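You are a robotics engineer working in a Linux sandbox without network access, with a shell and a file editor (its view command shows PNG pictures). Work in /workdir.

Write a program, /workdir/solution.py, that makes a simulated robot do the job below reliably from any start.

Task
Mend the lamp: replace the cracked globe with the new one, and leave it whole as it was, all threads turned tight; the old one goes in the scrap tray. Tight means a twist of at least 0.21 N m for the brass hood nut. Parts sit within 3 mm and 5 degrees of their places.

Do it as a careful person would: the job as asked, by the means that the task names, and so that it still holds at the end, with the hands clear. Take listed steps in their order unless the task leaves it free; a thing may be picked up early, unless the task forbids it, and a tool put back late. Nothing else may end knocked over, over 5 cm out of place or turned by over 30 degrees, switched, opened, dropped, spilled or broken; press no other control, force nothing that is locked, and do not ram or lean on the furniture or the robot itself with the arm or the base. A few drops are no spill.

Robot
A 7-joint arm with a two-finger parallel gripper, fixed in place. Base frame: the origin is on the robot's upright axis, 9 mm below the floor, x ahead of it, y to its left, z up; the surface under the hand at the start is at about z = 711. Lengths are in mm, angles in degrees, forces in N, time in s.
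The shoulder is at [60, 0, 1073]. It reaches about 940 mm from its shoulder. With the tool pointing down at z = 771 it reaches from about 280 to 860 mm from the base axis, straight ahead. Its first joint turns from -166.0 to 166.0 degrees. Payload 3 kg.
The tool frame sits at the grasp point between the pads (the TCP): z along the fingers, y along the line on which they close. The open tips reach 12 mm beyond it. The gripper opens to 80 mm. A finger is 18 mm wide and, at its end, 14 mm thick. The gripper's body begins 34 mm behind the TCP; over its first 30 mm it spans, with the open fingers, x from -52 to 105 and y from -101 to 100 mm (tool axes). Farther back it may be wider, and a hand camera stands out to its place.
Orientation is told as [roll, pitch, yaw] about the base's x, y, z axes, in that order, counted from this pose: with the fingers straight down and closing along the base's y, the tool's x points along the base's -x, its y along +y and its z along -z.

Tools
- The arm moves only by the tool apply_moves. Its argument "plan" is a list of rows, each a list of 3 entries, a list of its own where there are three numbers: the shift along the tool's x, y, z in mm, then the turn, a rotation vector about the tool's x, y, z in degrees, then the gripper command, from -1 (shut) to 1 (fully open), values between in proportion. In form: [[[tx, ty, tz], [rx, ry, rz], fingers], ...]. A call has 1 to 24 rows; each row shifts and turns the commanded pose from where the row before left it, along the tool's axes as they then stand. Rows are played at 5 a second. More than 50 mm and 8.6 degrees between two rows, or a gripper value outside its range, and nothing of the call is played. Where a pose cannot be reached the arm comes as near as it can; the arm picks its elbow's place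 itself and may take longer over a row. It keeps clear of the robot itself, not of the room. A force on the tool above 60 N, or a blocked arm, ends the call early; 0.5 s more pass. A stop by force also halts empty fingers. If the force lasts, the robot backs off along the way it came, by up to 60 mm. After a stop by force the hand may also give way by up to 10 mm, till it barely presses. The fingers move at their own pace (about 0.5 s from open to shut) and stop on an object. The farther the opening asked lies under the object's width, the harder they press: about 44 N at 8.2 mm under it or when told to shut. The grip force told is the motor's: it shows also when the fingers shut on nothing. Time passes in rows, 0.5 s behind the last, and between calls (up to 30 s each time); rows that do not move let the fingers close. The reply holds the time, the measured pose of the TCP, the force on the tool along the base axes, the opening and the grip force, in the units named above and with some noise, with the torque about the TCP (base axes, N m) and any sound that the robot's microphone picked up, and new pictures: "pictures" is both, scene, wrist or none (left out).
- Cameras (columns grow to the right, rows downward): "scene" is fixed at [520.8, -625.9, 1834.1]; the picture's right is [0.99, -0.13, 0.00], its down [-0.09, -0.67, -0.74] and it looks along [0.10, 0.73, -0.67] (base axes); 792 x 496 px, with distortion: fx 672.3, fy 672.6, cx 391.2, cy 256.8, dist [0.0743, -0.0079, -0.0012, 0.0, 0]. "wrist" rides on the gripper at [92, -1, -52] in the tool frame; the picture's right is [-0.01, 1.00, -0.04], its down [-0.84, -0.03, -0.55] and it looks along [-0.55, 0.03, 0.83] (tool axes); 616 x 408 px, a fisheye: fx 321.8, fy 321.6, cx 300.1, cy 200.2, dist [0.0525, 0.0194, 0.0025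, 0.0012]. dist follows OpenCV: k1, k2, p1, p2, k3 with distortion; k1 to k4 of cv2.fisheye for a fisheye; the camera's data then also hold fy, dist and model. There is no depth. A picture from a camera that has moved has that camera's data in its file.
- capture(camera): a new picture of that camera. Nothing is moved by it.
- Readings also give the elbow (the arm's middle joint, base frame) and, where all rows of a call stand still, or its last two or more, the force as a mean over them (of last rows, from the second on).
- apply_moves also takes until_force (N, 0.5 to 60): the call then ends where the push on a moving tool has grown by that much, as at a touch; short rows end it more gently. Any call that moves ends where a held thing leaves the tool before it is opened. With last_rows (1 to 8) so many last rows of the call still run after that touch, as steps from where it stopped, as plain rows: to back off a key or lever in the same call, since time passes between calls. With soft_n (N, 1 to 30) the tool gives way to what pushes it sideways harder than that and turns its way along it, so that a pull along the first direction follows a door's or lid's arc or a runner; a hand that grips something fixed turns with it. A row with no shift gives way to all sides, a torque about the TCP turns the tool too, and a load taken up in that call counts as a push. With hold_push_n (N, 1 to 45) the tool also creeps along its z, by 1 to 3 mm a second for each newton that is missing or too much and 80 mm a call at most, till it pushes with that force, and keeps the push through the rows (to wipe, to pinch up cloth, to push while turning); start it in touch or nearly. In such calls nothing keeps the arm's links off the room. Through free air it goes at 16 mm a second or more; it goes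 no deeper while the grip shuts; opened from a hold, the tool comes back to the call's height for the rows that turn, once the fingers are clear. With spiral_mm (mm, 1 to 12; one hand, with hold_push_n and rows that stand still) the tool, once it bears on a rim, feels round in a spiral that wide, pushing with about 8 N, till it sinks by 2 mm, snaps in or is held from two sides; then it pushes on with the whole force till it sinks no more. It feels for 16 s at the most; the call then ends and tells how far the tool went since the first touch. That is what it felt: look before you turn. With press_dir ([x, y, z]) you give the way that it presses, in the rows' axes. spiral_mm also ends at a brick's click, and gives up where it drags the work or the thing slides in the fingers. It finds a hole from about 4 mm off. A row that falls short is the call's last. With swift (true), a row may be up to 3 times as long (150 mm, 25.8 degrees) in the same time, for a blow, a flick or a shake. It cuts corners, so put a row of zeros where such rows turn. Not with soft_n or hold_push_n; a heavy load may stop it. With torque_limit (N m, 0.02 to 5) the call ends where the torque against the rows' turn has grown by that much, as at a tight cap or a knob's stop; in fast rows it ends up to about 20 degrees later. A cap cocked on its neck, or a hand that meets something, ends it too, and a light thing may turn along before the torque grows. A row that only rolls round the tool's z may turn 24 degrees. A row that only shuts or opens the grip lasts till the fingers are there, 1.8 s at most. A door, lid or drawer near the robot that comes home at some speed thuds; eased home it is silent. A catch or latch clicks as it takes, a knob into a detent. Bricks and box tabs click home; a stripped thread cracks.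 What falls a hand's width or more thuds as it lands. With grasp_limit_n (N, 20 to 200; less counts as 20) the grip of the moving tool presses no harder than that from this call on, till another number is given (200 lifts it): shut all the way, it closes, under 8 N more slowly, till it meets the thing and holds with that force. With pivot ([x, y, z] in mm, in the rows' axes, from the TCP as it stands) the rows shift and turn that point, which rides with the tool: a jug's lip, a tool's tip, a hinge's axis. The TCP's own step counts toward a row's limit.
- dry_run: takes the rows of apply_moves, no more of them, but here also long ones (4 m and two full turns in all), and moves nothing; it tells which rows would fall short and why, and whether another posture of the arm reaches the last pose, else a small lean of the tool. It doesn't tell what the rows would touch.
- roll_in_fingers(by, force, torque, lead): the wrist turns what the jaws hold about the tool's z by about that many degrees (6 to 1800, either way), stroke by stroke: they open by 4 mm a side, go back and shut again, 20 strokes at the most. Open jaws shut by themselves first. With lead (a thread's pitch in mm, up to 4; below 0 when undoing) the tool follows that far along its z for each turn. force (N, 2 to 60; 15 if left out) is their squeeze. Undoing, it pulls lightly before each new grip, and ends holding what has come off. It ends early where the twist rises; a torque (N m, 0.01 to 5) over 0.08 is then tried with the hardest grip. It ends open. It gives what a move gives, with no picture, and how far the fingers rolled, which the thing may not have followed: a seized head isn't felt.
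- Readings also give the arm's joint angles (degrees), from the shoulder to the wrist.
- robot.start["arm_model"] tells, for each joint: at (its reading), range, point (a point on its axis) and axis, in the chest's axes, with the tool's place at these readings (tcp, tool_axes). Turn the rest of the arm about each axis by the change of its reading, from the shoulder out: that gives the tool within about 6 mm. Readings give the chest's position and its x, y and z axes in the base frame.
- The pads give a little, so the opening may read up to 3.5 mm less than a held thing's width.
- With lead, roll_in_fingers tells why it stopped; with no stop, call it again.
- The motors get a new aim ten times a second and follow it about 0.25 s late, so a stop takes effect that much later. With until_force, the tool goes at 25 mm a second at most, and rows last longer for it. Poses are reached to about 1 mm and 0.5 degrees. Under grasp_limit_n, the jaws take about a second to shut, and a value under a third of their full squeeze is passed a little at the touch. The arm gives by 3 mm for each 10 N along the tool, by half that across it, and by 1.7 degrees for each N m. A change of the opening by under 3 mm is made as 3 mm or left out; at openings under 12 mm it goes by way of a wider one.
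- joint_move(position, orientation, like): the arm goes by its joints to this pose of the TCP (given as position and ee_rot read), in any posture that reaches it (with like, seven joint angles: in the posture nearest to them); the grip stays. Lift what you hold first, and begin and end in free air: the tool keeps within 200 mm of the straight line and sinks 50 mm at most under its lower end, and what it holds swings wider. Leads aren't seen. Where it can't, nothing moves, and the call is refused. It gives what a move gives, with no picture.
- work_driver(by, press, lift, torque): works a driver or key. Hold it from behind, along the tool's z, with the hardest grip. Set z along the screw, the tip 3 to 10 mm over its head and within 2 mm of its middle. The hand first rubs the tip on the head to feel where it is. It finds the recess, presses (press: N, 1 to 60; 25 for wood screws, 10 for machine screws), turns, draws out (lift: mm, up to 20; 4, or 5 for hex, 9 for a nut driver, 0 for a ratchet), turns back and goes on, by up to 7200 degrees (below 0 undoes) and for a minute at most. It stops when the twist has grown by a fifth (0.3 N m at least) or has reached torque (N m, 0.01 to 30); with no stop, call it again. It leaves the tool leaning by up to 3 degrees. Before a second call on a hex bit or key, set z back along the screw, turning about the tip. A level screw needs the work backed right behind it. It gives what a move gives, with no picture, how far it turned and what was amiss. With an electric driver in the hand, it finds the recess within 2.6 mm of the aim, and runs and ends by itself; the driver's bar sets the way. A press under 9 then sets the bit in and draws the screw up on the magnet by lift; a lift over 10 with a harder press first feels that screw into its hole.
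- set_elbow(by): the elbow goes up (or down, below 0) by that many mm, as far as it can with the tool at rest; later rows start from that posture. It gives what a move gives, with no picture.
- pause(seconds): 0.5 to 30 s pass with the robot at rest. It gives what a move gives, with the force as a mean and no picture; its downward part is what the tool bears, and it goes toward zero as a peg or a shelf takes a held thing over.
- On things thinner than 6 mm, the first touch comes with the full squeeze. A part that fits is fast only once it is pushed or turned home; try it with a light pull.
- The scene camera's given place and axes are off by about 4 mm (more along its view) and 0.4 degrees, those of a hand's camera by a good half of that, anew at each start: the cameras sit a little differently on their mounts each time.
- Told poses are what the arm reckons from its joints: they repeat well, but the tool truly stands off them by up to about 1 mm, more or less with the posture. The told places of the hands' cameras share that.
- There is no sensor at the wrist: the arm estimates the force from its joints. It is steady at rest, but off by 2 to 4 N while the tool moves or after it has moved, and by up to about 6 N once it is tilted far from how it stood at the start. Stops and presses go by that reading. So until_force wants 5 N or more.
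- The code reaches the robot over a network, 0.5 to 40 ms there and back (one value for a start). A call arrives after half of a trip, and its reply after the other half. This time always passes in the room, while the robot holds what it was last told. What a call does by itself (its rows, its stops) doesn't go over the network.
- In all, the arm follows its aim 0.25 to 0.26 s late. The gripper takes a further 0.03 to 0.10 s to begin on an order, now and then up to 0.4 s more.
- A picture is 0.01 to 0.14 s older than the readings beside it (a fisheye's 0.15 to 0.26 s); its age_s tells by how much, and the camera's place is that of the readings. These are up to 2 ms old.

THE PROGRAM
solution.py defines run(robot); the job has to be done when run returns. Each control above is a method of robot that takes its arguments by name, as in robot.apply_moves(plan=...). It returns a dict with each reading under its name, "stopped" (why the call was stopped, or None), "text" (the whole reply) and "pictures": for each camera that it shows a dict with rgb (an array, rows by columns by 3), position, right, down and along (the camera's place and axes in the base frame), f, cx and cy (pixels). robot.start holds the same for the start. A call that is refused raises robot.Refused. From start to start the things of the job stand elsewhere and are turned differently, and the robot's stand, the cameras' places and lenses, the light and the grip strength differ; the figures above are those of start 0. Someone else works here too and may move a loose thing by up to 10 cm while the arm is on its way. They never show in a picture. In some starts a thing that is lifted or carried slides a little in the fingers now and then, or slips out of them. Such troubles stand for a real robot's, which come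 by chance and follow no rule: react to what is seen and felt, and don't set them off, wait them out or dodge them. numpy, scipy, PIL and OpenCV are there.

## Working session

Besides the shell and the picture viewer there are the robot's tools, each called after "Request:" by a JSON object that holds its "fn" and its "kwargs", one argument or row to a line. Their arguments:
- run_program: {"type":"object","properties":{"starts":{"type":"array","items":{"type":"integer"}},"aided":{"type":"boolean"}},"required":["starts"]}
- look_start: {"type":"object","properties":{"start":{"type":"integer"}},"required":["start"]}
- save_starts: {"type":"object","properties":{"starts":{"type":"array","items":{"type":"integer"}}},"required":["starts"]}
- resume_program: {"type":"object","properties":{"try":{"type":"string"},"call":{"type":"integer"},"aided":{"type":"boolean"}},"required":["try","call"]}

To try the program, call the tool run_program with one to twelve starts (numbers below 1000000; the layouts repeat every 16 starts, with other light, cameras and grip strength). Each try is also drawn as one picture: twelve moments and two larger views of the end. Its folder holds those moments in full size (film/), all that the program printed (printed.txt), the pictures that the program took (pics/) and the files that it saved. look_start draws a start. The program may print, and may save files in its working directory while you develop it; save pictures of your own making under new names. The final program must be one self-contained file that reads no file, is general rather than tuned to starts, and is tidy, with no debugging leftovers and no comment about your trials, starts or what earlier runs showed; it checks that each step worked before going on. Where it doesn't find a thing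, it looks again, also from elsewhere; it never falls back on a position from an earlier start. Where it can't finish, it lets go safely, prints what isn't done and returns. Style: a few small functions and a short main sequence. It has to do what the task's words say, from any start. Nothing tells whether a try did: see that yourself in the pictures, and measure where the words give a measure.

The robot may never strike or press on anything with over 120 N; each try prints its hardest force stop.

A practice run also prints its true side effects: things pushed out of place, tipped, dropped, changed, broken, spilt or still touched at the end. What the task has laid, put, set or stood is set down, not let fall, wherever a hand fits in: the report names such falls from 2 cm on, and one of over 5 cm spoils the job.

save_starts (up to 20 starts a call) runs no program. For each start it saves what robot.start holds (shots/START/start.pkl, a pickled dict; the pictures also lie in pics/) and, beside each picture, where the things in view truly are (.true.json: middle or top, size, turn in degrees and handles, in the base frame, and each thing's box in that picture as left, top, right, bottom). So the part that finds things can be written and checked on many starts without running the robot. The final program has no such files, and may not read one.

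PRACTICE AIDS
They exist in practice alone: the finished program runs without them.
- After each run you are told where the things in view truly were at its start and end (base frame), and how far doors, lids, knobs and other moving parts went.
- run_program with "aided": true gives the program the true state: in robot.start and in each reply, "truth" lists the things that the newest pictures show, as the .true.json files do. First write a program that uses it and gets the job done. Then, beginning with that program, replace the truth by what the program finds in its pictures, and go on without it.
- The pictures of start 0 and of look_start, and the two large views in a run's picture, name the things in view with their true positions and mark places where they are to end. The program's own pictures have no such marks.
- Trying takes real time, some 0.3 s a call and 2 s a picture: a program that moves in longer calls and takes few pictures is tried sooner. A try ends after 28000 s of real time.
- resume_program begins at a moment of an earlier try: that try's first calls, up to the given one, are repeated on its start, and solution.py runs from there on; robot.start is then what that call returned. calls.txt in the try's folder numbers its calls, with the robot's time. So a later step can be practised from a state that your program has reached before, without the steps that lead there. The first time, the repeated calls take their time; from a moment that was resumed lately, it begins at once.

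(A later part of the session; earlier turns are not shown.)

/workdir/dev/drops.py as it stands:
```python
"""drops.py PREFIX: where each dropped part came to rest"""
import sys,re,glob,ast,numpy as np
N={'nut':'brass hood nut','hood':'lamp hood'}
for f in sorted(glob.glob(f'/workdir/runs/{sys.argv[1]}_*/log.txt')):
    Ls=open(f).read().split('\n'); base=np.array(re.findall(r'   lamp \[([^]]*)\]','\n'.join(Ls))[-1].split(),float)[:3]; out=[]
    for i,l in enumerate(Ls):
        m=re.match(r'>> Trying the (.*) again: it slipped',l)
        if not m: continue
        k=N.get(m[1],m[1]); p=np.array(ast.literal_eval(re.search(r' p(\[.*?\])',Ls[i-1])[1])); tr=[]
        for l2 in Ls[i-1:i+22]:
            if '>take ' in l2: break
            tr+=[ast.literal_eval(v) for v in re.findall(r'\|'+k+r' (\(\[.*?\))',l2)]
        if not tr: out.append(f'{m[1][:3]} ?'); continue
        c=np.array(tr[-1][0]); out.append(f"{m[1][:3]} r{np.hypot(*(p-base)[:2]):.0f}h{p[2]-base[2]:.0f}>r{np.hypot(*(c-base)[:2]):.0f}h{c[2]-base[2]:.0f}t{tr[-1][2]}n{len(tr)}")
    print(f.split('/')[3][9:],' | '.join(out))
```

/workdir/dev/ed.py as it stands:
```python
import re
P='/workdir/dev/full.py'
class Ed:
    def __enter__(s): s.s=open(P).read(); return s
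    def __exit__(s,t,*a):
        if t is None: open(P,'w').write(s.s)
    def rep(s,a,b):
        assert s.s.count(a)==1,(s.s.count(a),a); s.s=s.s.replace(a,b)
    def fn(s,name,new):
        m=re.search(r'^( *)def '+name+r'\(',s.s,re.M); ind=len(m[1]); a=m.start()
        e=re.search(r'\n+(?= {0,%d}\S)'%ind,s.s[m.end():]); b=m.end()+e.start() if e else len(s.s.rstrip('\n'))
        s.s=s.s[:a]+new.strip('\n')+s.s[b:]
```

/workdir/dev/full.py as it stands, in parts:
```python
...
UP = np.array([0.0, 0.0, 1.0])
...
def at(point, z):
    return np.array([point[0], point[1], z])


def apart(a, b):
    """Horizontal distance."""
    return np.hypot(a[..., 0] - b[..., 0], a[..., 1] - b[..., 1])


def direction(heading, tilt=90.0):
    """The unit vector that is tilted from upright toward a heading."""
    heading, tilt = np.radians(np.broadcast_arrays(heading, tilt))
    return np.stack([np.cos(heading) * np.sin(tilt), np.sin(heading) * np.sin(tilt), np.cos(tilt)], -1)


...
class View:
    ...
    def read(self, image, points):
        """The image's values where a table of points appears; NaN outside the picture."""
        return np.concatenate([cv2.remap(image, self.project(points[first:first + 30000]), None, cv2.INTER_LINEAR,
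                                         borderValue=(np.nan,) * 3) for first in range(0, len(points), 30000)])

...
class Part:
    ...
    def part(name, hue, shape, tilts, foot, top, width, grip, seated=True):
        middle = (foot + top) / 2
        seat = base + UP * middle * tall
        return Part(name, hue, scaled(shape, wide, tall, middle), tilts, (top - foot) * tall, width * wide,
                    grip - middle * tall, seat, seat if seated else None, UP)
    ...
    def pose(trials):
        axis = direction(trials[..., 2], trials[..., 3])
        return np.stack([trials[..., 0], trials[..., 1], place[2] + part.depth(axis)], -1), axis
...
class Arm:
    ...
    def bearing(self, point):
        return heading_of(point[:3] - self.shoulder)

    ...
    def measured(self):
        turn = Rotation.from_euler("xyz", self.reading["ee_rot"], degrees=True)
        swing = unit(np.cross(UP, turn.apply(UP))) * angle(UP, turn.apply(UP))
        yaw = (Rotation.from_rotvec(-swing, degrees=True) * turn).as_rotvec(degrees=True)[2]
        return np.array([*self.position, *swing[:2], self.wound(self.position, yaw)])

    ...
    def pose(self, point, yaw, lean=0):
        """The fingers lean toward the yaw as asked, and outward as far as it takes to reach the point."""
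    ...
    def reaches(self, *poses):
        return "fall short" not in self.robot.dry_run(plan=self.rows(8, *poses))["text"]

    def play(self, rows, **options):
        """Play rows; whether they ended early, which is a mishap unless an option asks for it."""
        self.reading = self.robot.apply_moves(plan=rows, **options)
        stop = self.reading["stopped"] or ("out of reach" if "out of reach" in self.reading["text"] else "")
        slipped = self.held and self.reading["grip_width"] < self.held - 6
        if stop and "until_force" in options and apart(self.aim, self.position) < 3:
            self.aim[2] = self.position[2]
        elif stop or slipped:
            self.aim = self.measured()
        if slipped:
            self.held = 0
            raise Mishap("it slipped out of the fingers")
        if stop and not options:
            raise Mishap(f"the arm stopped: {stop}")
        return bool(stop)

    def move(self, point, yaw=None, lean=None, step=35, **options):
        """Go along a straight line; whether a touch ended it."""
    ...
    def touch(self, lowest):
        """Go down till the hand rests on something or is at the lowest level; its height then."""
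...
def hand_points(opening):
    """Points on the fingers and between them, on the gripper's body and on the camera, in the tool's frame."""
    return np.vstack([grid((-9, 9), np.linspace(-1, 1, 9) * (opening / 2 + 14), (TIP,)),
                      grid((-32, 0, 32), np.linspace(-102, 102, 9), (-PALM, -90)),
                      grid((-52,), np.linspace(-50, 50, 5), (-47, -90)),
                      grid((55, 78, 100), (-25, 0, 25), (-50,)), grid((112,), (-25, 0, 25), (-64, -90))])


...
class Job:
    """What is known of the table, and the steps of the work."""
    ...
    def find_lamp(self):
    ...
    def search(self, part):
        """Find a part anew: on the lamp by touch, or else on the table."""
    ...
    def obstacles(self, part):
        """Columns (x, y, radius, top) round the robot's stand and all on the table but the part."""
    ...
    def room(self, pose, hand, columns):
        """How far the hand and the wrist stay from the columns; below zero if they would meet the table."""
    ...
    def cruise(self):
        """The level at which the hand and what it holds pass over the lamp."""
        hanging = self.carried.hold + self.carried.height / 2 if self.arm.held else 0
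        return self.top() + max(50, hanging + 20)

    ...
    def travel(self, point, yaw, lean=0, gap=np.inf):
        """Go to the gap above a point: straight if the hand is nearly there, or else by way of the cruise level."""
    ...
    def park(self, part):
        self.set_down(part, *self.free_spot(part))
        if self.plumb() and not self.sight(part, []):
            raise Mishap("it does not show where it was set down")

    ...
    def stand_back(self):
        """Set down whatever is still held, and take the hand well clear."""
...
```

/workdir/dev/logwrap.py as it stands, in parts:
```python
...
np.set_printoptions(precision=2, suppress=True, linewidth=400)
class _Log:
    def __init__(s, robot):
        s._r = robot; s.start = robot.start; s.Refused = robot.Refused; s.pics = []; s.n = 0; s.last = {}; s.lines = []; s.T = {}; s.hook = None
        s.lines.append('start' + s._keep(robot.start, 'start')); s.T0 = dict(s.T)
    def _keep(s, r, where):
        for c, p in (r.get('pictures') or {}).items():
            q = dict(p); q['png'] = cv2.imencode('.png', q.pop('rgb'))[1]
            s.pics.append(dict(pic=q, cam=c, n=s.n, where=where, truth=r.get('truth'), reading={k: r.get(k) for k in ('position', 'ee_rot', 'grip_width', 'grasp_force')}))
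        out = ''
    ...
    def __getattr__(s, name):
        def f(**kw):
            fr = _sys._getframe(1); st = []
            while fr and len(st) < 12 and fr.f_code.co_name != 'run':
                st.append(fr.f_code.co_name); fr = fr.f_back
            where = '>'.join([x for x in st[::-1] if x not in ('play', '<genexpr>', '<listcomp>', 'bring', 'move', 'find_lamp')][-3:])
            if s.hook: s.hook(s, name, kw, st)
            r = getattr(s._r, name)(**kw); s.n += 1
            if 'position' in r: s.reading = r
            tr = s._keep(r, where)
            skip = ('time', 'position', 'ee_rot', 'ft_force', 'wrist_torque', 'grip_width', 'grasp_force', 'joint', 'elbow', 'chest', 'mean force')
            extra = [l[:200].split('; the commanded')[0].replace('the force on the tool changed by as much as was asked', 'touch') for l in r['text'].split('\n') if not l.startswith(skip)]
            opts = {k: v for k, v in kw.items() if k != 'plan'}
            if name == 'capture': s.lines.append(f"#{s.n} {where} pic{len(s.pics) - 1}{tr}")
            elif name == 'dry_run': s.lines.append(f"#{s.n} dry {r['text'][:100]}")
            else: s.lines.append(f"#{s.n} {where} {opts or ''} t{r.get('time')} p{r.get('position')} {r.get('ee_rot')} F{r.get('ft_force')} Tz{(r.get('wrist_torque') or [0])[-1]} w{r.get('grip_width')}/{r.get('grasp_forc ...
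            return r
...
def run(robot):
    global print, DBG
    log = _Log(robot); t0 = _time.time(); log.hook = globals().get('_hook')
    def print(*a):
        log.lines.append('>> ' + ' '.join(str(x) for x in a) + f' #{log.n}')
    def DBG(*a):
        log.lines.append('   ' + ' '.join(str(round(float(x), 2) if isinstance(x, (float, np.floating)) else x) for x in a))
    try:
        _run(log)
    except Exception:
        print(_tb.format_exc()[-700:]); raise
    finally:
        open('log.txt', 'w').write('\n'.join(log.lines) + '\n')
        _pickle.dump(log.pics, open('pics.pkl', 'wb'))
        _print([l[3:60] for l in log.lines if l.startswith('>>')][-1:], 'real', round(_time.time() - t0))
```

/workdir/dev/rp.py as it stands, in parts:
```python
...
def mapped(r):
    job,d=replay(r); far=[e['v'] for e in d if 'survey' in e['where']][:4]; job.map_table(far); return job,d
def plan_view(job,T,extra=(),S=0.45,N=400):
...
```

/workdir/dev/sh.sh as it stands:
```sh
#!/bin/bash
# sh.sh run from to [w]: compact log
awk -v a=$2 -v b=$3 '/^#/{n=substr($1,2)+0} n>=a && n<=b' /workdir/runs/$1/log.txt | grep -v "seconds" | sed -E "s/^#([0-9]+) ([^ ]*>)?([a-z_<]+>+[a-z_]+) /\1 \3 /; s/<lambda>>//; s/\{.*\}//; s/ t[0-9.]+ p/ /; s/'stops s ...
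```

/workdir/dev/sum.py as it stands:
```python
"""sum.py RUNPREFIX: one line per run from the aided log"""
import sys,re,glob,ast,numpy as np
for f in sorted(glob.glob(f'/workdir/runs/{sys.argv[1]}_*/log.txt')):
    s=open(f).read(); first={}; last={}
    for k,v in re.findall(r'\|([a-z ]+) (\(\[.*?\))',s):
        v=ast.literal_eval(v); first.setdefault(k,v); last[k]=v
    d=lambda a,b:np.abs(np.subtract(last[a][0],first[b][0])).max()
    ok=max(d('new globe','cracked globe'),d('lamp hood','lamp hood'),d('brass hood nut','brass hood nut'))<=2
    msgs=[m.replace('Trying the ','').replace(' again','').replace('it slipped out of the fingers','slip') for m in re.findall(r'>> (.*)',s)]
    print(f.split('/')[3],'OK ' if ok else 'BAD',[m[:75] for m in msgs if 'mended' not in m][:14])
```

```bash
cd /workdir/dev && ./sh.sh 026_start149 152 166 150 | grep 'dry\|choose\|fit'; cat > t1.py <<'EOF'
from rp import *
for r,c in (('026_start149',[527.9,375.6]),('026_start150',[570,268])):
    job,d=mapped(r); job.nut.axis=-UP; job.nut.centre=at(c,job.table+job.nut.height/2)
    hand=hand_points(job.nut.width+20); col=job.obstacles(job.nut); b=job.arm.bearing(job.nut.centre)
    print(r, job.table, job.arm.shoulder)
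    for lean in (-55,-45,-30):
        print(lean,[round(job.room(job.arm.pose(at(c,job.table+18),b+y,lean),hand,col)) for y in range(-100,200,20)])
    col=col[apart(col,job.nut.centre)<330]; print(col[np.argsort(apart(col,job.nut.centre))][:14].round().tolist())
    cv2.imwrite(f'/tmp/{r}.png',plan_view(job,d[-1]['A'],[c]))
cv2.imwrite('/tmp/pv.png',np.hstack([cv2.imread(f'/tmp/026_start{s}.png') for s in (149,150)]))
EOF
python3 t1.py
```

```text
 fit nut [527.23 371.71 829.15] [0. 0. 1.] [0.84 0.61 0.7 0.61 0.76 0.76] 0.91
 fit nut [373.84 794.12 834.07] [ 0.37 -0.93 0. ] [0.24 0.13 0.09 0.13 0.28 0.28] 0.4
 fit nut [279.66 763.07 834.07] [ 0.56 -0.83 0. ] [0.19 0.21 0.03 0.06 0.07 0.21] 0.33
 fit nut [622.81 567.7 834.07] [ 0.07 -1. 0. ] [0.02 0.09 0.16 0.09 0.25 0.25] 0.41
 fit nut [753.39 606.1 834.07] [ 0.74 -0.68 0. ] [0.22 0.34 0.06 0.2 0.19 0.34] 0.4
#155 dry every row is in reach
 choose 20 [527.23 371.71 835.2 ] 50 0.0 1 21
 fit nut [528.27 374.49 829.15] [ 0. 0. -1.] [0.73 0.69 0.89 0.69 0.83 0.84] 0.93
#160 dry every row is in reach
 choose 263 [528.27 374.49 835.2 ] 53 0.0 1 18
 fit nut [527.91 375.64 829.15] [ 0. -0. -1.] [0.67 0.76 0.87 0.76 0.61 0.61] 0.94
#166 dry every row is in reach
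 choose 203 [527.91 375.64 838.2 ] 224 -55.0 1 47
026_start149 820.2 [  60.     0.1 1072.9]
-55 [2, 0, 0, -2, -55, -55, -55, -49, -12, 0, 0, 0, 25, 33, 45]
-45 [0, 0, 0, -2, -43, -55, -55, -46, -12, 0, 0, 0, 19, 33, 39]
-30 [0, 0, 0, 0, -28, -55, -55, -39, -6, 0, 0, 0, 7, 13, 12]
[[608.0, 477.0, 66.0, 841.0], [608.0, 477.0, 29.0, 1024.0], [608.0, 477.0, 44.0, 1045.0], [608.0, 477.0, 6.0, 1057.0], [608.0, 477.0, 18.0, 1024.0], [608.0, 477.0, 41.0, 957.0], [608.0, 477.0, 53.0, 937.0], [608.0, 477.0, 61.0, 898.0], [734.0, 513.0, 10.0, 866.0], [752.0, 495.0, 10.0, 843.0], [770.0, 477.0, 10.0, 843.0], [752.0, 513.0, 10.0, 889.0], [770.0, 495.0, 10.0, 866.0], [752.0, 531.0, 10.0, 912.0]]
026_start150 655.6 [  59.8   -0.1 1073. ]
-55 [0, 0, 0, -13, -43, -55, -55, -42, -4, 0, 0, 0, 23, 31, 41]
-45 [0, 0, 0, -5, -34, -55, -55, -35, -6, 0, 0, 0, 23, 31, 41]
-30 [0, 0, 0, -3, -29, -43, -44, -31, -4, 0, 0, 0, 12, 12, 12]
[[662.0, 340.0, 46.0, 756.0], [662.0, 340.0, 58.0, 674.0], [662.0, 340.0, 53.0, 723.0], [662.0, 340.0, 25.0, 832.0], [662.0, 340.0, 38.0, 850.0], [662.0, 340.0, 5.0, 861.0], [662.0, 340.0, 15.0, 832.0], [662.0, 340.0, 36.0, 774.0], [753.0, 237.0, 25.0, 721.0], [453.0, 520.0, 4.0, 692.0], [461.0, 524.0, 4.0, 692.0], [445.0, 517.0, 4.0, 692.0], [445.0, 517.0, 4.0, 692.0], [469.0, 528.0, 4.0, 692.0]]
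```

```bash
cd /workdir/dev && ./sh.sh 026_start149 453 460 150 | grep -v dry; echo; ./sh.sh 026_start150 200 207 150| grep -v dry; echo; ./sh.sh 026_start153 158 161 150; ./sh.sh 026_start153 463 465 150;  ./sh.sh 026_start153 506 508 150; grep -h FORCED ../runs/026_start153/log.txt | tr -s ' \n' ' '
```

```text
453 take>trim [504.8,273.9,839.4] [0.3,54.8,-146.1] F[0.2,-2.5,0.1] w49.1
454 grasp>grip [504.9,274.0,839.5] [0.3,54.8,-146.1] F[0.2,-2.5,0.1] w26.8
455 take>lift [504.8,273.4,882.7] [0.3,54.8,-146.1] F[0.4,-2.1,-1.5] w26.8 |nut ([506,273,876],113,85)
456 comes_free [504.7,273.3,888.5] [0.3,54.8,-146.1] F[-0.2,-2.5,-1.8] w26.8 |nut ([506,273,882],113,85)
457 comes_free [504.6,273.6,892.1] [0.3,54.8,-146.1] F[-0.6,-2.4,-1.2] w26.8 |nut ([506,274,886],113,85)
 choose 25 [484.56 369.53 837.2 ] 41 30.0 1 82
459 travel>rise [504.8,274.2,1115.2] [0.3,54.8,-146.0] F[-0.7,-1.9,-1.5] w26.8 |nut ([506,274,1109],113,85)
460 set_down>travel [486.3,362.5,1113.9] [-7.7,-30.7,54.8] F[0.1,-0.9,-1.9] w0.0 ['heard: thud',' row 24: the held thing left the tool'] |nut ([415,49
>> Trying the nut again: it slipped out of the fingers. #460
>> Stopped,because the nut could not be put in its place. Not done: take off the nut,take off the hood,scrap the cracked globe,fit the new globe,put t

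200 take>trim [524.6,183.1,674.0] [0.0,55.3,-39.2] F[1.7,1.3,3.6] w44.9
201 grasp>grip [524.6,183.2,674.0] [0.0,55.3,-39.1] F[2.1,1.4,3.9] w23.0 |nut ([525,183,667],-118,85)
202 take>lift [525.2,183.0,713.9] [0.1,55.3,-38.7] F[0.3,-0.4,1.6] w23.0 |nut ([526,183,707],-117,85)
203 comes_free [525.2,183.1,718.0] [0.1,55.3,-38.7] F[0.7,0.6,1.6] w23.0 |nut ([526,183,711],-117,85)
204 comes_free [524.9,183.2,722.3] [0.1,55.3,-38.7] F[1.2,1.9,2.3] w23.0 |nut ([526,183,716],-117,85)
 choose 25 [517.65 258.76 672.6 ] 29 30.0 1 47
206 travel>rise [524.6,183.5,914.5] [0.0,55.0,-39.0] F[0.2,1.9,1.9] w23.0 |nut ([525,183,908],-117,85)
207 set_down>travel [520.9,218.1,915.2] [24.1,13.7,-4.2] F[1.9,0.0,-1.8] w0.0 ['heard: thud',' row 9: the held thing left the tool'] |nut ([569,267,66
>> Trying the nut again: it slipped out of the fingers. #207

158 take>lift [588.7,468.5,1015.8] [0.2,-0.1,-18.4] F[-1.0,1.0,-1.1] w25.8 |nut ([588,468,1011],-162,0)
#159 dry every row is in reach
 choose 10 [468.95 362.52 734. ] 42 0.0 1 51
160 set_down>travel [468.9,361.8,1012.1] [0.1,0.1,41.4] F[1.8,1.3,0.2] w25.8 |nut ([468,361,1007],-103,0)
161 set_down>travel [469.7,362.0,881.2] [-0.3,-0.1,41.8] F[0.3,1.7,1.0] w1.7 ['heard: thud',' row 5: the held thing left the tool'] |nut ([470,361,726
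>> Trying the nut again: it slipped out of the fingers. #161
#463 dry would fall short: row 20,21,22,23,24 (row 20: joint 5,6 at its end (1 is at the shoulder); shor
#464 dry every row is in reach
 choose 185 [457.17 235.49 734. ] 31 30.0 2 60
465 travel>rise [493.2,336.8,796.4] [0.0,55.2,-64.6] F[1.5,2.8,-1.3] w2.1 [' row 1: the held thing left the tool']
>> Trying the nut again: it slipped out of the fingers. #465
506 take>trim [494.9,337.8,736.5] [-0.1,55.0,-63.9] F[1.1,2.8,2.8] w47.0
507 grasp>grip [495.1,338.2,736.6] [-0.1,55.0,-63.9] F[1.6,2.4,1.8] w25.0 |nut ([495,338,726],-166,180)
508 take>lift [495.8,338.4,779.2] [0.0,55.0,-64.0] F[2.2,0.1,-2.4] w1.5 [' row 8: the held thing left the tool'] |nut ([495,338,726],-172,180)
>> Trying the nut again: it slipped out of the fingers. #508
 FORCED drop ('hood', 'seat') FORCED drop ('nut', 'screw_on') 
```

```bash
cd /workdir/dev && for r in 157:192:231 158:386:460; do IFS=: read s a b <<< $r; ./sh.sh 026_start$s $a $b 140 | grep 'fit \|close\|choose\|>>\||hood\| take ' ; echo; done
```

```text
>> Trying the hood again: it slipped out of the fingers. #192
 fit hood [217.06 258.51 842.38] [0. 0. 1.] [0.43] 0.89
 fit hood [525.67 344.71 842.38] [-0. -0. 1.] [0.05] 0.1
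 fit hood [593.03 571.97 842.38] [0. 0. 1.] [0.] 0.08
 fit hood [805.11 364. 842.38] [0. 0. 1.] [-0.01] -0.18
 fit hood [ 70.06 440.83 842.38] [ 0. -0. 1.] [-0.] 0.1
 choose 9 [217.06 258.51 855.55] 60 0.0 1 93
 fit hood [221.87 266.47 842.38] [ 0. -0. 1.] [0.47] 0.98
 close hood 0.98
 choose 9 [221.87 266.47 855.55] 60 0.0 1 85
 fit hood [223.04 264.58 842.38] [0. 0. 1.] [0.32] 0.7
 close hood 0.42
 choose 9 [223.04 264.58 855.55] 60 0.0 1 85
231 take [222.2,265.1,869.2] [0.0,0.1,59.9] F[0.8,0.3,-0.8] w57.0 [' row 10: touch'] |hood ([215,259,842],-64,180)
>> Trying the hood again: the fingers met something on their way down. #231

386 lower_onto_lamp>travel [311.8,-417.7,1094.6] [0.0,0.2,-59.6] F[-1.1,-0.4,0.7] w8.2 |hood ([340,-433,822],-135,16) |nut ([332,-452,808],-
>> Trying the hood again: it slipped out of the fingers. #386
 fit hood [ 344.63 -461.33 813.21] [ 0. -0. 1.] [0.39] 0.56
 fit hood [ 630.55 -287.4 813.21] [ 0. -0. 1.] [0.35] 0.61
 fit hood [ 769. -393.59 813.21] [0. 0. 1.] [-0.12] -0.17
 fit hood [ 281.56 -579.74 813.21] [ 0. -0. 1.] [-0.12] -0.19
 fit hood [ -16.29 -327.77 813.21] [ 0. -0. 1.] [-0.08] -0.1
 choose 189 [ 344.63 -461.33 826.37] 300 0.0 1 2
 fit hood [ 352.98 -466.84 813.21] [ 0. -0. 1.] [0.35] 0.6
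 close hood 0.6
 choose nothing of 0
 choose 102 [ 352.98 -466.84 829.37] 300 25.0 1 24
 fit hood [ 352.39 -463.52 813.21] [0. 0. 1.] [0.24] 0.44
 close hood 0.37
 choose 99 [ 352.39 -463.52 829.37] 300 20.0 1 21
424 take [353.2,-463.2,830.3] [0.2,-20.2,-60.2] F[-1.4,-0.2,0.8] w53.5 |hood ([340,-432,822],-136,16)
426 grasp>grip [352.1,-464.2,830.3] [0.2,-20.2,-60.2] F[-1.2,0.1,0.7] w7.9 |hood ([334,-419,823],-144,16)
>> Trying the hood again: the fingers missed it. #426
 fit hood [ 346.44 -450.02 813.21] [0. 0. 1.] [0.26] 0.36
 fit hood [ 631.51 -286.56 813.21] [ 0. -0. 1.] [0.33] 0.52
 fit hood [ 769.24 -390.3 813.21] [-0. -0. 1.] [-0.12] -0.18
 fit hood [ 308.03 -620.55 813.21] [0. 0. 1.] [-0.04] -0.04
 fit hood [ -28.23 -346.72 813.21] [0. 0. 1.] [-0.11] -0.18
```

```bash
cd /workdir/dev && python3 - <<'EOF'
from ed import Ed
with Ed() as e:
    e.fn('choose', '''    def awkwardness(self, pose):
        """The cost of a pose that winds the wrist up, bends it back, or is like one in which something went wrong."""
        bearing = self.arm.bearing(pose)
        bent_back = pose[3:5] @ direction(bearing - 90)[:2] - apart(pose, self.arm.shoulder) / 16
        mishaps = sum(np.all(abs(failed - pose) < (25, 25, np.inf, 8, 8, 25)) for failed in self.failed)
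        return 0.05 * abs(pose[5] - bearing) + 2 * max(0, bent_back) + 40 * mishaps

    def choose(self, part, options):
        """Of the options (cost, point, yaw, leans), the cheapest that has room and is in reach, or None."""
        arm, hand, columns, rated = self.arm, hand_points(part.width + 20), self.obstacles(part), []
        for cost, point, yaw, *leans in options:
            poses = [arm.pose(point, yaw, lean) for lean in leans]
            room = min(self.room(pose, hand, columns) for pose in poses)
            if room > 2 and -105 < poses[0][5] - arm.bearing(point) < 195:
                rated.append((cost + self.awkwardness(poses[0]) + 400 / min(room, 45), (point, yaw, leans[0]), poses))
        for cost, (point, yaw, lean), poses in sorted(rated, key=itemgetter(0))[:200]:
            if arm.reaches(arm.pose(at(point, self.cruise()), yaw, lean), *poses):
                DBG("choose", round(cost), point, round(yaw), lean, len(poses), round(self.room(poses[0], hand, columns)))
                return point, yaw, lean
        DBG("choose nothing of", len(rated))
        return None
''')
EOF
python3 -c "import full" && cat full.py logwrap.py hook_drop.py > ../solution.py;  ./sh.sh 026_start158 0 600 170 | grep -B3 -A2 'force limit' | head -12; ./sh.sh 026_start151 148 240 120 | grep 'fit nut\|choose' | awk '$NF>0.45 || /choose/' | head; ./sh.sh 026_start156 497 640 120 | grep 'fit hood\|choose' | awk '$NF>0.45 || /choose/' | head -8
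```

```text
215 set_down>travel [262.2,-334.4,1094.4] [0.0,0.1,-59.2] F[-1.7,-0.8,-0.8] w32.1 |hood ([261,-333,1080],-129,0)
216 set_down>travel [262.4,-335.0,912.0] [0.0,0.0,-59.1] F[-0.4,0.6,-0.7] w32.1 |hood ([261,-334,898],-129,0)
217 set_down>touch [262.3,-334.3,864.0] [0.0,0.1,-59.1] F[-1.4,-0.9,0.1] w32.1 |hood ([261,-333,850],-129,0)
218 set_down>touch [261.8,-334.8,826.5] [0.0,0.0,-59.1] F[-1.7,-0.8,1.0] w32.1 [' row 21: force limit at 60 N '] |hood ([261,-333,812],-129,0)
219 touch>lift [262.0,-334.9,826.5] [0.0,0.0,-59.0] F[-2.7,2.7,12.4] w32.1
220 set_down>touch [261.9,-334.9,826.5] [0.0,0.0,-59.1] F[-1.4,-0.6,-0.4] w32.1
 fit nut [ 988.21 -175.08 748. ] [ 0.34 -0.94 0. ] [0.32 0.37 0.18 0.22 0.22 0.37] 0.48
 fit nut [ 876.89 -251.89 748. ] [-0.71 -0.71 0. ] [0.27 0.19 0.12 0.14 0.34 0.34] 0.49
 choose nothing of 0
 choose nothing of 0
 choose nothing of 0
 choose nothing of 0
 fit nut [ 884.03 -307.17 748. ] [-0.33 -0.94 0. ] [0.2 0.23 0.14 0.23 0.38 0.38] 0.53
 choose nothing of 0
 choose nothing of 0
 fit nut [ 878.58 -301.31 748. ] [ 0.34 -0.94 0. ] [0.34 0.27 0.31 0.27 0.42 0.42] 0.57
 fit hood [986.9 130.22 791.21] [ 0. -0. 1.] [0.8] 0.98
 choose nothing of 0
 choose nothing of 15
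 fit hood [985.94 127.78 791.21] [ 0. -0. 1.] [0.88] 0.92
 fit hood [982.91 131.2 791.21] [0. 0. 1.] [0.75] 0.98
 choose nothing of 0
 choose nothing of 21
 fit hood [986.87 125.82 791.21] [ 0. -0. 1.] [0.86] 0.98
```

Request:
{"fn": "run_program", "kwargs": {
  "starts": [149,150,159,160,161,162,163,164],
  "aided": true
}}

```text
start 149: the program ran to its end; ended at 871 s after 600 calls; force stops 0; side effects: none; picture: runs/027_start149/film.png
truly, at the start (base frame, mm): new globe middle [798.0, 318.0, 858.0], turned -117.0 degrees; lamp hood middle [609.0, 478.0, 1031.0], turned -39.0 degrees; brass hood nut middle [609.0, 478.0, 1054.0], turned -39.0 degrees; cracked globe middle [609.0, 478.0, 986.0], turned -39.0 degrees; scrap tray top [341.0, 737.0, 824.0], turned -71.0 degrees
truly, at the end (base frame, mm): new globe middle [610.0, 477.0, 986.0], turned -69.0 degrees; lamp hood middle [609.0, 478.0, 1031.0], turned 23.0 degrees; brass hood nut middle [609.0, 478.0, 1054.0], turned -31.0 degrees; cracked globe middle [343.0, 738.0, 862.0], turned -11.0 degrees; scrap tray top [341.0, 737.0, 824.0], turned -71.0 degrees
['The lamp is mended, and the cracked globe is in the scrap'] real 710

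start 150: the program ran to its end; ended at 1094 s after 807 calls; force stops 0; side effects: none; picture: runs/027_start150/film.png
truly, at the start (base frame, mm): new globe middle [755.0, 238.0, 688.0], turned 147.0 degrees; lamp hood middle [662.0, 340.0, 838.0], turned -57.0 degrees; brass hood nut middle [662.0, 340.0, 857.0], turned -57.0 degrees; cracked globe middle [662.0, 340.0, 799.0], turned -57.0 degrees; scrap tray top [478.0, 604.0, 659.0], turned -65.0 degrees
truly, at the end (base frame, mm): new globe middle [662.0, 341.0, 799.0], turned 40.0 degrees; lamp hood middle [663.0, 341.0, 838.0], turned -40.0 degrees; brass hood nut middle [542.0, 297.0, 667.0], turned 36.0 degrees; cracked globe middle [472.0, 602.0, 692.0], turned -28.0 degrees; scrap tray top [478.0, 604.0, 659.0], turned -65.0 degrees
['Stopped, because the nut could not be put in its place. N'] real 923

start 159: the program ran to its end; ended at 1328 s after 997 calls; force stops 0; side effects: mend globe old was dropped, not set down; picture: runs/027_start159/film.png
truly, at the start (base frame, mm): new globe middle [756.0, 266.0, 709.0], turned -14.0 degrees; lamp hood middle [685.0, 370.0, 880.0], turned -48.0 degrees; brass hood nut middle [685.0, 370.0, 902.0], turned -48.0 degrees; cracked globe middle [685.0, 370.0, 835.0], turned -48.0 degrees; scrap tray top [412.0, 465.0, 676.0], turned -57.0 degrees
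truly, at the end (base frame, mm): new globe middle [685.0, 370.0, 835.0], turned -104.0 degrees; lamp hood middle [686.0, 370.0, 880.0], turned 19.0 degrees; brass hood nut middle [685.0, 370.0, 902.0], turned 108.0 degrees; cracked globe middle [442.0, 467.0, 700.0], turned -130.0 degrees; scrap tray top [412.0, 467.0, 676.0], turned -58.0 degrees
['The lamp is mended, and the cracked globe is in the scrap'] real 1040

start 160: the program ran to its end; ended at 686 s after 481 calls; force stops 0; side effects: none; picture: runs/027_start160/film.png
truly, at the start (base frame, mm): new globe middle [641.0, 189.0, 747.0], turned -40.0 degrees; lamp hood middle [628.0, 452.0, 914.0], turned -79.0 degrees; brass hood nut middle [628.0, 452.0, 936.0], turned -79.0 degrees; cracked globe middle [628.0, 452.0, 871.0], turned -79.0 degrees; scrap tray top [525.0, 643.0, 715.0], turned -73.0 degrees
truly, at the end (base frame, mm): new globe middle [629.0, 452.0, 871.0], turned 9.0 degrees; lamp hood middle [629.0, 452.0, 914.0], turned -80.0 degrees; brass hood nut middle [628.0, 452.0, 936.0], turned 97.0 degrees; cracked globe middle [521.0, 643.0, 751.0], turned -66.0 degrees; scrap tray top [525.0, 643.0, 715.0], turned -73.0 degrees
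['The lamp is mended, and the cracked globe is in the scrap'] real 632

start 161: the program ran to its end; ended at 1378 s after 1045 calls; force stops 0; side effects: none; picture: runs/027_start161/film.png
truly, at the start (base frame, mm): new globe middle [620.0, 170.0, 783.0], turned -15.0 degrees; lamp hood middle [630.0, 358.0, 939.0], turned -50.0 degrees; brass hood nut middle [630.0, 358.0, 960.0], turned -50.0 degrees; cracked globe middle [630.0, 358.0, 899.0], turned -50.0 degrees; scrap tray top [531.0, 660.0, 753.0], turned -18.0 degrees
truly, at the end (base frame, mm): 
['Stopped, because the nut could not be put in its place. N'] real 1018

start 162: the program ran to its end; ended at 330 s after 244 calls; force stops 0; side effects: none; picture: runs/027_start162/film.png
truly, at the start (base frame, mm): new globe middle [662.0, -168.0, 716.0], turned -168.0 degrees; lamp hood middle [644.0, -33.0, 872.0], turned -91.0 degrees; brass hood nut middle [644.0, -33.0, 892.0], turned -91.0 degrees; cracked globe middle [644.0, -33.0, 831.0], turned -91.0 degrees; scrap tray top [594.0, 157.0, 686.0], turned -53.0 degrees
truly, at the end (base frame, mm): new globe middle [662.0, -168.0, 716.0], turned -168.0 degrees; lamp hood middle [279.0, -133.0, 695.0], turned -86.0 degrees; brass hood nut middle [485.0, -23.0, 690.0], turned 170.0 degrees; cracked globe middle [644.0, -32.0, 831.0], turned -91.0 degrees; scrap tray top [594.0, 157.0, 686.0], turned -53.0 degrees
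['Stopped, because the hood is nowhere within sight and rea'] real 293

start 163: the program ran to its end; ended at 761 s after 519 calls; force stops 0; side effects: none; picture: runs/027_start163/film.png
truly, at the start (base frame, mm): new globe middle [716.0, 210.0, 745.0], turned 83.0 degrees; lamp hood middle [667.0, 341.0, 919.0], turned -48.0 degrees; brass hood nut middle [667.0, 341.0, 942.0], turned -48.0 degrees; cracked globe middle [667.0, 341.0, 874.0], turned -48.0 degrees; scrap tray top [420.0, 595.0, 712.0], turned -33.0 degrees
truly, at the end (base frame, mm): new globe middle [667.0, 341.0, 874.0], turned 102.0 degrees; lamp hood middle [667.0, 341.0, 919.0], turned -48.0 degrees; brass hood nut middle [667.0, 341.0, 942.0], turned 107.0 degrees; cracked globe middle [415.0, 600.0, 749.0], turned -18.0 degrees; scrap tray top [420.0, 595.0, 712.0], turned -33.0 degrees
['The lamp is mended, and the cracked globe is in the scrap'] real 638

start 164: the program ran to its end; ended at 926 s after 644 calls; force stops 0; side effects: none; picture: runs/027_start164/film.png
truly, at the start (base frame, mm): new globe middle [755.0, 222.0, 793.0], turned 77.0 degrees; lamp hood middle [629.0, 418.0, 968.0], turned -50.0 degrees; brass hood nut middle [629.0, 418.0, 991.0], turned -50.0 degrees; cracked globe middle [629.0, 418.0, 923.0], turned -50.0 degrees; scrap tray top [434.0, 611.0, 759.0], turned -42.0 degrees
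truly, at the end (base frame, mm): new globe middle [630.0, 418.0, 923.0], turned 93.0 degrees; lamp hood middle [630.0, 418.0, 968.0], turned -22.0 degrees; brass hood nut middle [629.0, 418.0, 991.0], turned -34.0 degrees; cracked globe middle [429.0, 618.0, 797.0], turned 32.0 degrees; scrap tray top [434.0, 611.0, 759.0], turned -42.0 degrees
['The lamp is mended, and the cracked globe is in the scrap'] real 783
```

```bash
cd /workdir/dev; python3 sum.py 027 | sed "s/it does not/not/g; s/', '/; /g; s/the arm stopped: //g" | cut -c10-420; python3 drops.py 027; grep -c unwind ../runs/027_*/log.txt | cut -d: -f2 | tr '\n' ' '
```

```text
149 OK  ['nut: slip. #129; new globe: slip. #251; hood: slip. #367; nut: slip. #449']
150 BAD ['nut: slip. #122; new globe: slip. #318; hood: slip. #431; nut: slip. #514; nut: slip. #588; nut: its thread did not catch. #709; nut: slip. #716; nut: slip. #805; Stopped, because the nut could not be put in its place. Not done: screw the']
159 OK  ['nut: slip. #136; hood: slip. #249; cracked globe: slip. #317; cracked globe: the fingers met something on their way down. #387; cracked globe: the fingers met something on their way down. #483; cracked globe: there is no room for the hand. #538; cracked globe: there is no room for the hand. #573; cracked globe: there is no room for the hand. #608; hood: slip. #759; nut: slip. #840']
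160 OK  ['cracked globe: slip. #166; new globe: slip. #217']
161 BAD ['hood: slip. #148; cracked globe: slip. #183; new globe: slip. #236; hood: slip. #292; nut: slip. #371; nut: slip. #413; nut: the fingers missed it. #455; nut: the fingers missed it. #547; nut: the fingers missed it. #627; nut: the fingers missed it. #707; nut: the fingers missed it. #787; nut: the fingers missed it. #829; nut: the fingers missed it. #963; nut: the fingers missed it. #1043']
162 BAD ['hood: slip. #158; Stopped, because the hood is nowhere within sight and reach. Not done: take']
163 OK  ['hood: slip. #147; new globe: slip. #219; nut: slip. #367']
164 OK  ['cracked globe: slip. #172; hood: slip. #289; nut: slip. #394']
149 nut r160h198>r158h9t0n1 | new r93h339>r247h28t90n1 | hoo r212h232>r150h16t4n1 | nut r211h48>r211h9t0n1
150 nut r70h262>r176h8t180n1 | new ? | hoo r64h260>r108h12t0n1 | nut r65h259>r141h12t85n1 | nut r263h62>r261h12t85n1 | nut r159h62>r194h8t180n1 | nut r166h38>r128h12t85n2
159 nut r44h293>r355h11t86n1 | hoo r260h200>r263h12t0n1 | cra r293h333>r263h27t90n1 | hoo r31h290>r233h12t0n1 | nut ?
160 cra r0h256>r2h161t0n2 | new r263h137>r266h37t0n1
161 hoo r0h247>r1h189t0n1 | cra r0h221>r1h149t0n3 | new r1h304>r1h149t0n3 | hoo r105h268>r176h11t0n1 | nut r160h58>r160h7t0n1 | nut ?
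162 hoo r209h173>r378h13t180n1
163 hoo r0h259>r1h212t0n2 | new r140h170>r140h38t0n1 | nut r160h225>r156h10t0n1
164 cra r283h344>r283h42t0n1 | hoo r261h79>r268h14t0n1 | nut r160h296>r143h12t41n1
0 0 0 0 0 0 0 0 
```

```bash
cd /workdir/dev && ./sh.sh 027_start161 409 456 150 | grep 'fit \|close\|choose\|>>\||nut\| take \|grasp' ; echo; ./sh.sh 027_start150 650 716 150 | grep 'fit \|choose\|>>\|high\|grasp\|let_go\|start_thread \|comes'; ./sh.sh 027_start150 800 805 150; grep -h 'nut (' ../runs/027_start161/log.txt | tail -1 | grep -o 'nut ([^)]*)'
```

```text
409 take [472.8,325.5,765.5] [0.0,-0.2,0.1] F[0.6,-1.5,2.6] w44.8
411 grasp>grip [472.8,325.8,765.7] [0.0,-0.2,0.0] F[0.7,-1.6,2.4] w23.7 |nut ([473,326,757],15,0)
412 take>lift [472.7,325.3,807.3] [0.0,-0.2,0.0] F[0.6,-2.0,-0.5] w23.7 |nut ([473,325,799],15,0)
>> Trying the nut again: it slipped out of the fingers. #413
 fit nut [639.23 -79.14 757.75] [ 0. 0. -1.] [0.12 0.09 0.28 0.09 0.24 0.08] 0.49
 fit nut [520.83 691.63 761.98] [-0.07 -1. 0. ] [0.39 0.26 0.24 0.26 0.26 0.4 ] 0.5
 fit nut [565.71 413.79 761.98] [-0.81 -0.59 0. ] [0.31 0.19 0.18 0.19 0.34 0.34] 0.5
 fit nut [546.79 672.76 757.75] [ 0. -0. 1.] [0.37 0.2 0.26 0.2 0.35 0.35] 0.46
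 fit nut [856.87 398.55 761.98] [ 0.84 -0.54 0. ] [0.36 0.37 0.2 0.22 0.22 0.37] 0.49
 choose nothing of 0
 choose nothing of 0
 choose nothing of 0
 choose 443 [565.71 413.79 767.7 ] -34 25.0 1 12
 fit nut [566.72 419.07 761.98] [-0.65 0.76 0. ] [0.32 0.22 0.17 0.37 0.37 0.22] 0.4
 close nut 0.4
 choose nothing of 0
 choose 443 [565.71 413.79 767.7 ] -34 25.0 1 12
 fit nut [549.15 431.26 761.98] [-0.67 0.74 0. ] [ 0.13 0.06 -0.04 0.24 0.21 0.09] 0.39
 close nut 0.39
 choose 125 [549.15 431.26 767.7 ] 132 -45.0 1 26
453 take [549.3,431.5,768.3] [0.0,44.8,131.9] F[1.9,0.6,2.9] w45.4
455 grasp>grip [549.3,431.4,768.2] [0.0,44.8,132.0] F[1.6,0.7,3.0] w0.0
>> Trying the nut again: the fingers missed it. #455

654 let_go>grip [518.3,259.5,670.6] [-0.2,-27.6,29.6] F[-1.4,1.1,-2.4] w44.7 |nut ([524,262,663],-177,0)
655 let_go>lift [519.8,260.3,710.7] [-0.2,-27.7,29.6] F[-1.3,0.9,-3.9] w44.7
 choose 9 [522.62 261.68 670.5 ] 30 0.0 1 55
 fit nut [523.38 261.36 663.21] [0. 0. 1.] [0.84 0.63 0.69 0.63 0.78 0.78] 0.91
 choose 9 [523.38 261.36 670.5 ] 30 0.0 1 55
 fit nut [523.33 261.98 663.21] [0. 0. 1.] [0.83 0.64 0.65 0.64 0.79 0.79] 0.92
 choose 9 [523.33 261.98 670.5 ] 30 0.0 1 54
673 grasp>grip [522.9,261.6,670.7] [-0.1,2.1,30.0] F[1.3,2.3,-2.0] w23.4 |nut ([524,261,663],-177,0)
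 high nut 5.41
 high nut 5.01
 high nut 5.11
 high nut 1.81
701 screw_on>start_thread [651.7,340.5,871.4] [0.3,-0.2,69.4] F[-2.0,6.0,3.2] w23.4 |nut ([652,341,864],-137,2)
706 screw_on>start_thread [651.5,341.3,870.7] [0.2,0.4,-30.8] F[-1.0,4.5,2.9] w23.2 |nut ([652,341,863],122,1)
708 start_thread>comes_free [651.8,340.0,874.7] [0.1,0.3,-30.6] F[1.0,1.7,-1.4] w23.2 |nut ([653,340,867],123,1)
709 start_thread>comes_free [651.8,340.4,878.6] [0.1,0.3,-30.6] F[0.4,1.5,-1.4] w23.2 |nut ([653,340,871],123,1)
>> Trying the nut again: its thread did not catch. #709
710 comes_free [651.7,340.4,881.9] [0.1,0.3,-30.6] F[1.2,0.2,-2.0] w23.2 |nut ([652,340,875],123,1)
711 comes_free [651.6,340.2,886.3] [0.1,0.3,-30.6] F[1.1,0.3,-3.1] w23.2 |nut ([652,340,879],123,1)
 choose 10 [522.62 261.68 672.5 ] 30 0.0 1 55
>> Trying the nut again: it slipped out of the fingers. #716
800 touch>lift [516.6,259.2,711.7] [0.0,-30.0,29.6] F[-0.1,2.0,-3.6] w23.2 |nut ([523,262,712],-38,1)
801 set_down>touch [516.5,259.5,708.0] [0.3,-29.6,29.5] F[1.3,1.5,-2.8] w23.2 ['out of reach,approached as far as the arm can: row 4 (row 4: joint 6 a
802 touch>lift [516.5,259.5,704.6] [-0.2,-29.4,29.8] F[-0.4,0.9,-3.3] w23.2 |nut ([523,262,704],-38,2)
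803 set_down>touch [516.6,259.1,700.8] [-0.2,-29.4,29.7] F[-1.7,2.7,-2.9] w23.2 ['out of reach,approached as far as the arm can: row 4 (row 4: joint 6
804 touch>lift [516.6,259.1,698.4] [-0.2,-29.4,29.8] F[-1.6,1.4,-2.8] w23.2 |nut ([524,262,698],-38,2)
805 set_down>touch [516.8,259.3,693.8] [0.0,-28.9,29.6] F[0.4,2.1,-1.5] w0.0 ['out of reach,approached as far as the arm can: row 4 (row 4: joint 6 at
>> Trying the nut again: it slipped out of the fingers. #805
>> Stopped,because the nut could not be put in its place. Not done: screw the nut tight. #805
nut ([473, 325, 799], 15, 0)
```

```bash
cd /workdir/runs; grep -rhoE "the commanded pose (now|is)[^\"\[]{0,110}" --include=*.txt . | sed -E 's/[0-9.]+/N/g' | cut -c1-120 | sort | uniq -c | sort -rn | head -5; python3 - <<'EOF'
import numpy as np
def q6(r,z,th):
    t=np.radians(th); al=np.array([np.sin(t),-np.cos(t)]); inn=np.array([-np.cos(t),-np.sin(t)])
    w=np.array([r,z-1073])-207*al+88*inn; d=np.hypot(*w); L1,L2=326.6,392.8
    if d>L1+L2: return 99
    a=np.degrees(np.arctan2(w[1],w[0])-np.arccos((L2*L2+d*d-L1*L1)/(2*L2*d)))-12.1
    return 90+a-th
print(q6(565,726,0),q6(565,995,0),q6(480,836,30))
for z in (660,750,840,930,1020,1110): print(z,[next((th for th in range(0,70) if q6(r,z,th)<-30),70) for r in range(350,901,50)])
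EOF
```

```text
      8 the commanded pose now lies on the row's line, as far along as the tool got 
      8 the commanded pose now lies on the row's line, as far along as the tool got
      5 the commanded pose is now the measured oneN #N
      1 the commanded pose is now the measured one']
      1 the commanded pose is now the measured one 
20.545326161842084 51.768619655635185 -24.318157648794298
660 [10, 15, 20, 24, 29, 33, 38, 44, 50, 61, 70, 70]
750 [17, 21, 25, 29, 33, 37, 41, 46, 51, 58, 70, 70]
840 [27, 29, 32, 35, 39, 42, 46, 50, 55, 60, 68, 70]
930 [40, 41, 42, 44, 46, 49, 52, 55, 59, 64, 70, 70]
1020 [55, 53, 53, 54, 55, 57, 59, 62, 65, 70, 70, 70]
1110 [70, 66, 64, 64, 64, 65, 67, 69, 70, 70, 70, 70]
```

```bash
cd /workdir/dev && python3 - <<'EOF'
from ed import Ed
with Ed() as e:
    e.rep('apart(pose, self.arm.shoulder) / 16', '(apart(pose, self.arm.shoulder) - 250) / 10')
    e.rep('''        if stop and "until_force" in options and apart(self.aim, self.position) < 3:
''', '''        if "on the row's line" in stop:
''')
EOF
grep -h -B1 -A1 'stopped' ../runs/00[3-9]*/printed.txt 2>/dev/null | head -5 | cut -c1-300
python3 - <<'EOF'
s=open('/workdir/dev/logwrap.py').read()
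if 'STOPS' not in s:
    s=s.replace("            if 'position' in r: s.reading = r\n","            if 'position' in r: s.reading = r\n            if r.get('stopped') or 'out of reach' in r['text']: _STOPS.add(''.join(c for c in str(r.get('stopped')) + ' // ' + str([l for l in r['text'].split('\\n') if 'out of reach' in l]) if not c.isdigit()))\n")
    s=s.replace("class _Log:","_STOPS = set()\nclass _Log:").replace("        _pickle.dump(","        open('stops.txt', 'w').write('\\n'.join(_STOPS) + '\\n')\n        _pickle.dump(")
    open('/workdir/dev/logwrap.py','w').write(s)
EOF
cat > /tmp/short.py <<'EOF'

def run(robot):
    job = Job(robot); job.find_lamp(); arm = job.arm
    job.travel(job.base - 230 * direction(job.bearing), job.bearing, 30)
    print(arm.aim - arm.measured())
    arm.touch(job.table + 40)
    print(arm.aim - arm.measured())
    job.travel(job.base, job.bearing)
    print(arm.aim - arm.measured())
    job.stand_back()
EOF
cat full.py /tmp/short.py logwrap.py > ../solution.py
```

```text
  -> goal [463.8 385.3 721. ]
apply_moves {'until_force': 5} t 190.4 p [464.6, 386.5, 725.6] [0.5, 0.2, -82.8] F [0.9, -1.5, 0.2] T [0.17, 0.09, 0.05] w 24.8 16.7 q7 -186.9 stopped in row 12: the force on the tool changed by as much as was asked; the commanded pose now lies on the row's line, as far along as the tool got ["stopp
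    TRUTH {'name': 'brass hood nut', 'centre': [465.0, 386.0, 719.0], 'size': [26.0, 26.0, 17.0], 'yaw': 158.0, 'tilt': 0, 'foot_top_z': [711.0, 728.0]}
--
  -> goal [463.8 385.3 721. ]
```

Request:
{"fn": "run_program", "kwargs": {
  "starts": [150],
  "aided": true
}}

```text
start 150: the program ran to its end; ended at 86 s after 53 calls; force stops 0; side effects: none; picture: runs/028_start150/film.png
truly, at the start (base frame, mm): new globe middle [755.0, 238.0, 688.0], turned 147.0 degrees; lamp hood middle [662.0, 340.0, 838.0], turned -57.0 degrees; brass hood nut middle [662.0, 340.0, 857.0], turned -57.0 degrees; cracked globe middle [662.0, 340.0, 799.0], turned -57.0 degrees; scrap tray top [478.0, 604.0, 659.0], turned -65.0 degrees
truly, at the end (base frame, mm): new globe middle [755.0, 238.0, 688.0], turned 147.0 degrees; lamp hood middle [662.0, 340.0, 838.0], turned -57.0 degrees; brass hood nut middle [662.0, 340.0, 857.0], turned -57.0 degrees; cracked globe middle [662.0, 340.0, 799.0], turned -57.0 degrees; scrap tray top [478.0, 604.0, 659.0], turned -65.0 degrees
['[-4.03 -1.54  2.9   0.73 -1.31  0.31] #51'] real 56
```

```bash
cd /workdir/dev && cat full.py logwrap.py > ../solution.py; cat ../runs/028_start150/stops.txt; grep '^>>' ../runs/028_start150/log.txt; grep -c 'out of reach' ../runs/028_start150/log.txt
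```

```text
stopped in row : the force on the tool changed by as much as was asked; the commanded pose now lies on the row's line, as far along as the tool got // []
None // ['out of reach, approached as far as the arm can: row  (row : joint  at its end ( is at the shoulder); short by . mm and . degrees)']
>> [ 0.2   0.28 -0.3  -0.18  0.01  0.05] #43
>> [-1.   -0.1  -2.4   0.47 -1.11  0.1 ] #49
>> [-4.03 -1.54  2.9   0.73 -1.31  0.31] #51
1
```

```bash
cd /workdir/dev && python3 - <<'EOF'
import re,glob,numpy as np
A=[];P=[]
for f in glob.glob('/workdir/runs/02[345]_*/log.txt'):
    c=None
    for l in open(f):
        if l.startswith('   choose') and '[' in l: c=np.array(re.search(r'\[(.*?)\]',l)[1].split(),float)
        if 'set_down>travel ' in l:
            m=re.search(r' p\[(.*?)\] \[(.*?)\]',l); A.append(np.abs(np.array(m[2].split(','),float)[:2]).max()); P.append(np.abs(np.array(m[1].split(','),float)-c)[:2].max())
print(len(A),np.sort(A)[-15:],np.sort(P)[-15:].round(1))
from ed import Ed
with Ed() as e:
    e.rep('''            arm.move(at(point, self.cruise()), yaw, lean)
''','''            arm.move(at(point, self.cruise()), yaw, lean)
            if np.any(abs(arm.measured() - arm.aim) > (4, 4, 3, 0.8, 0.8, 2)):  # a stop has shifted the aim
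                arm.aim = arm.measured()
''')
EOF
cat full.py logwrap.py > ../solution.py
```

```text
228 [ 4.1  7.   7.   7.5  7.9  8.6 14.2 14.8 14.9 19.9 20.  29.9 29.9 30.1
 30.2] [1.9 2.  2.  2.2 2.2 2.3 2.5 2.5 2.8 3.  3.  3.1 3.1 3.3 3.4]
```

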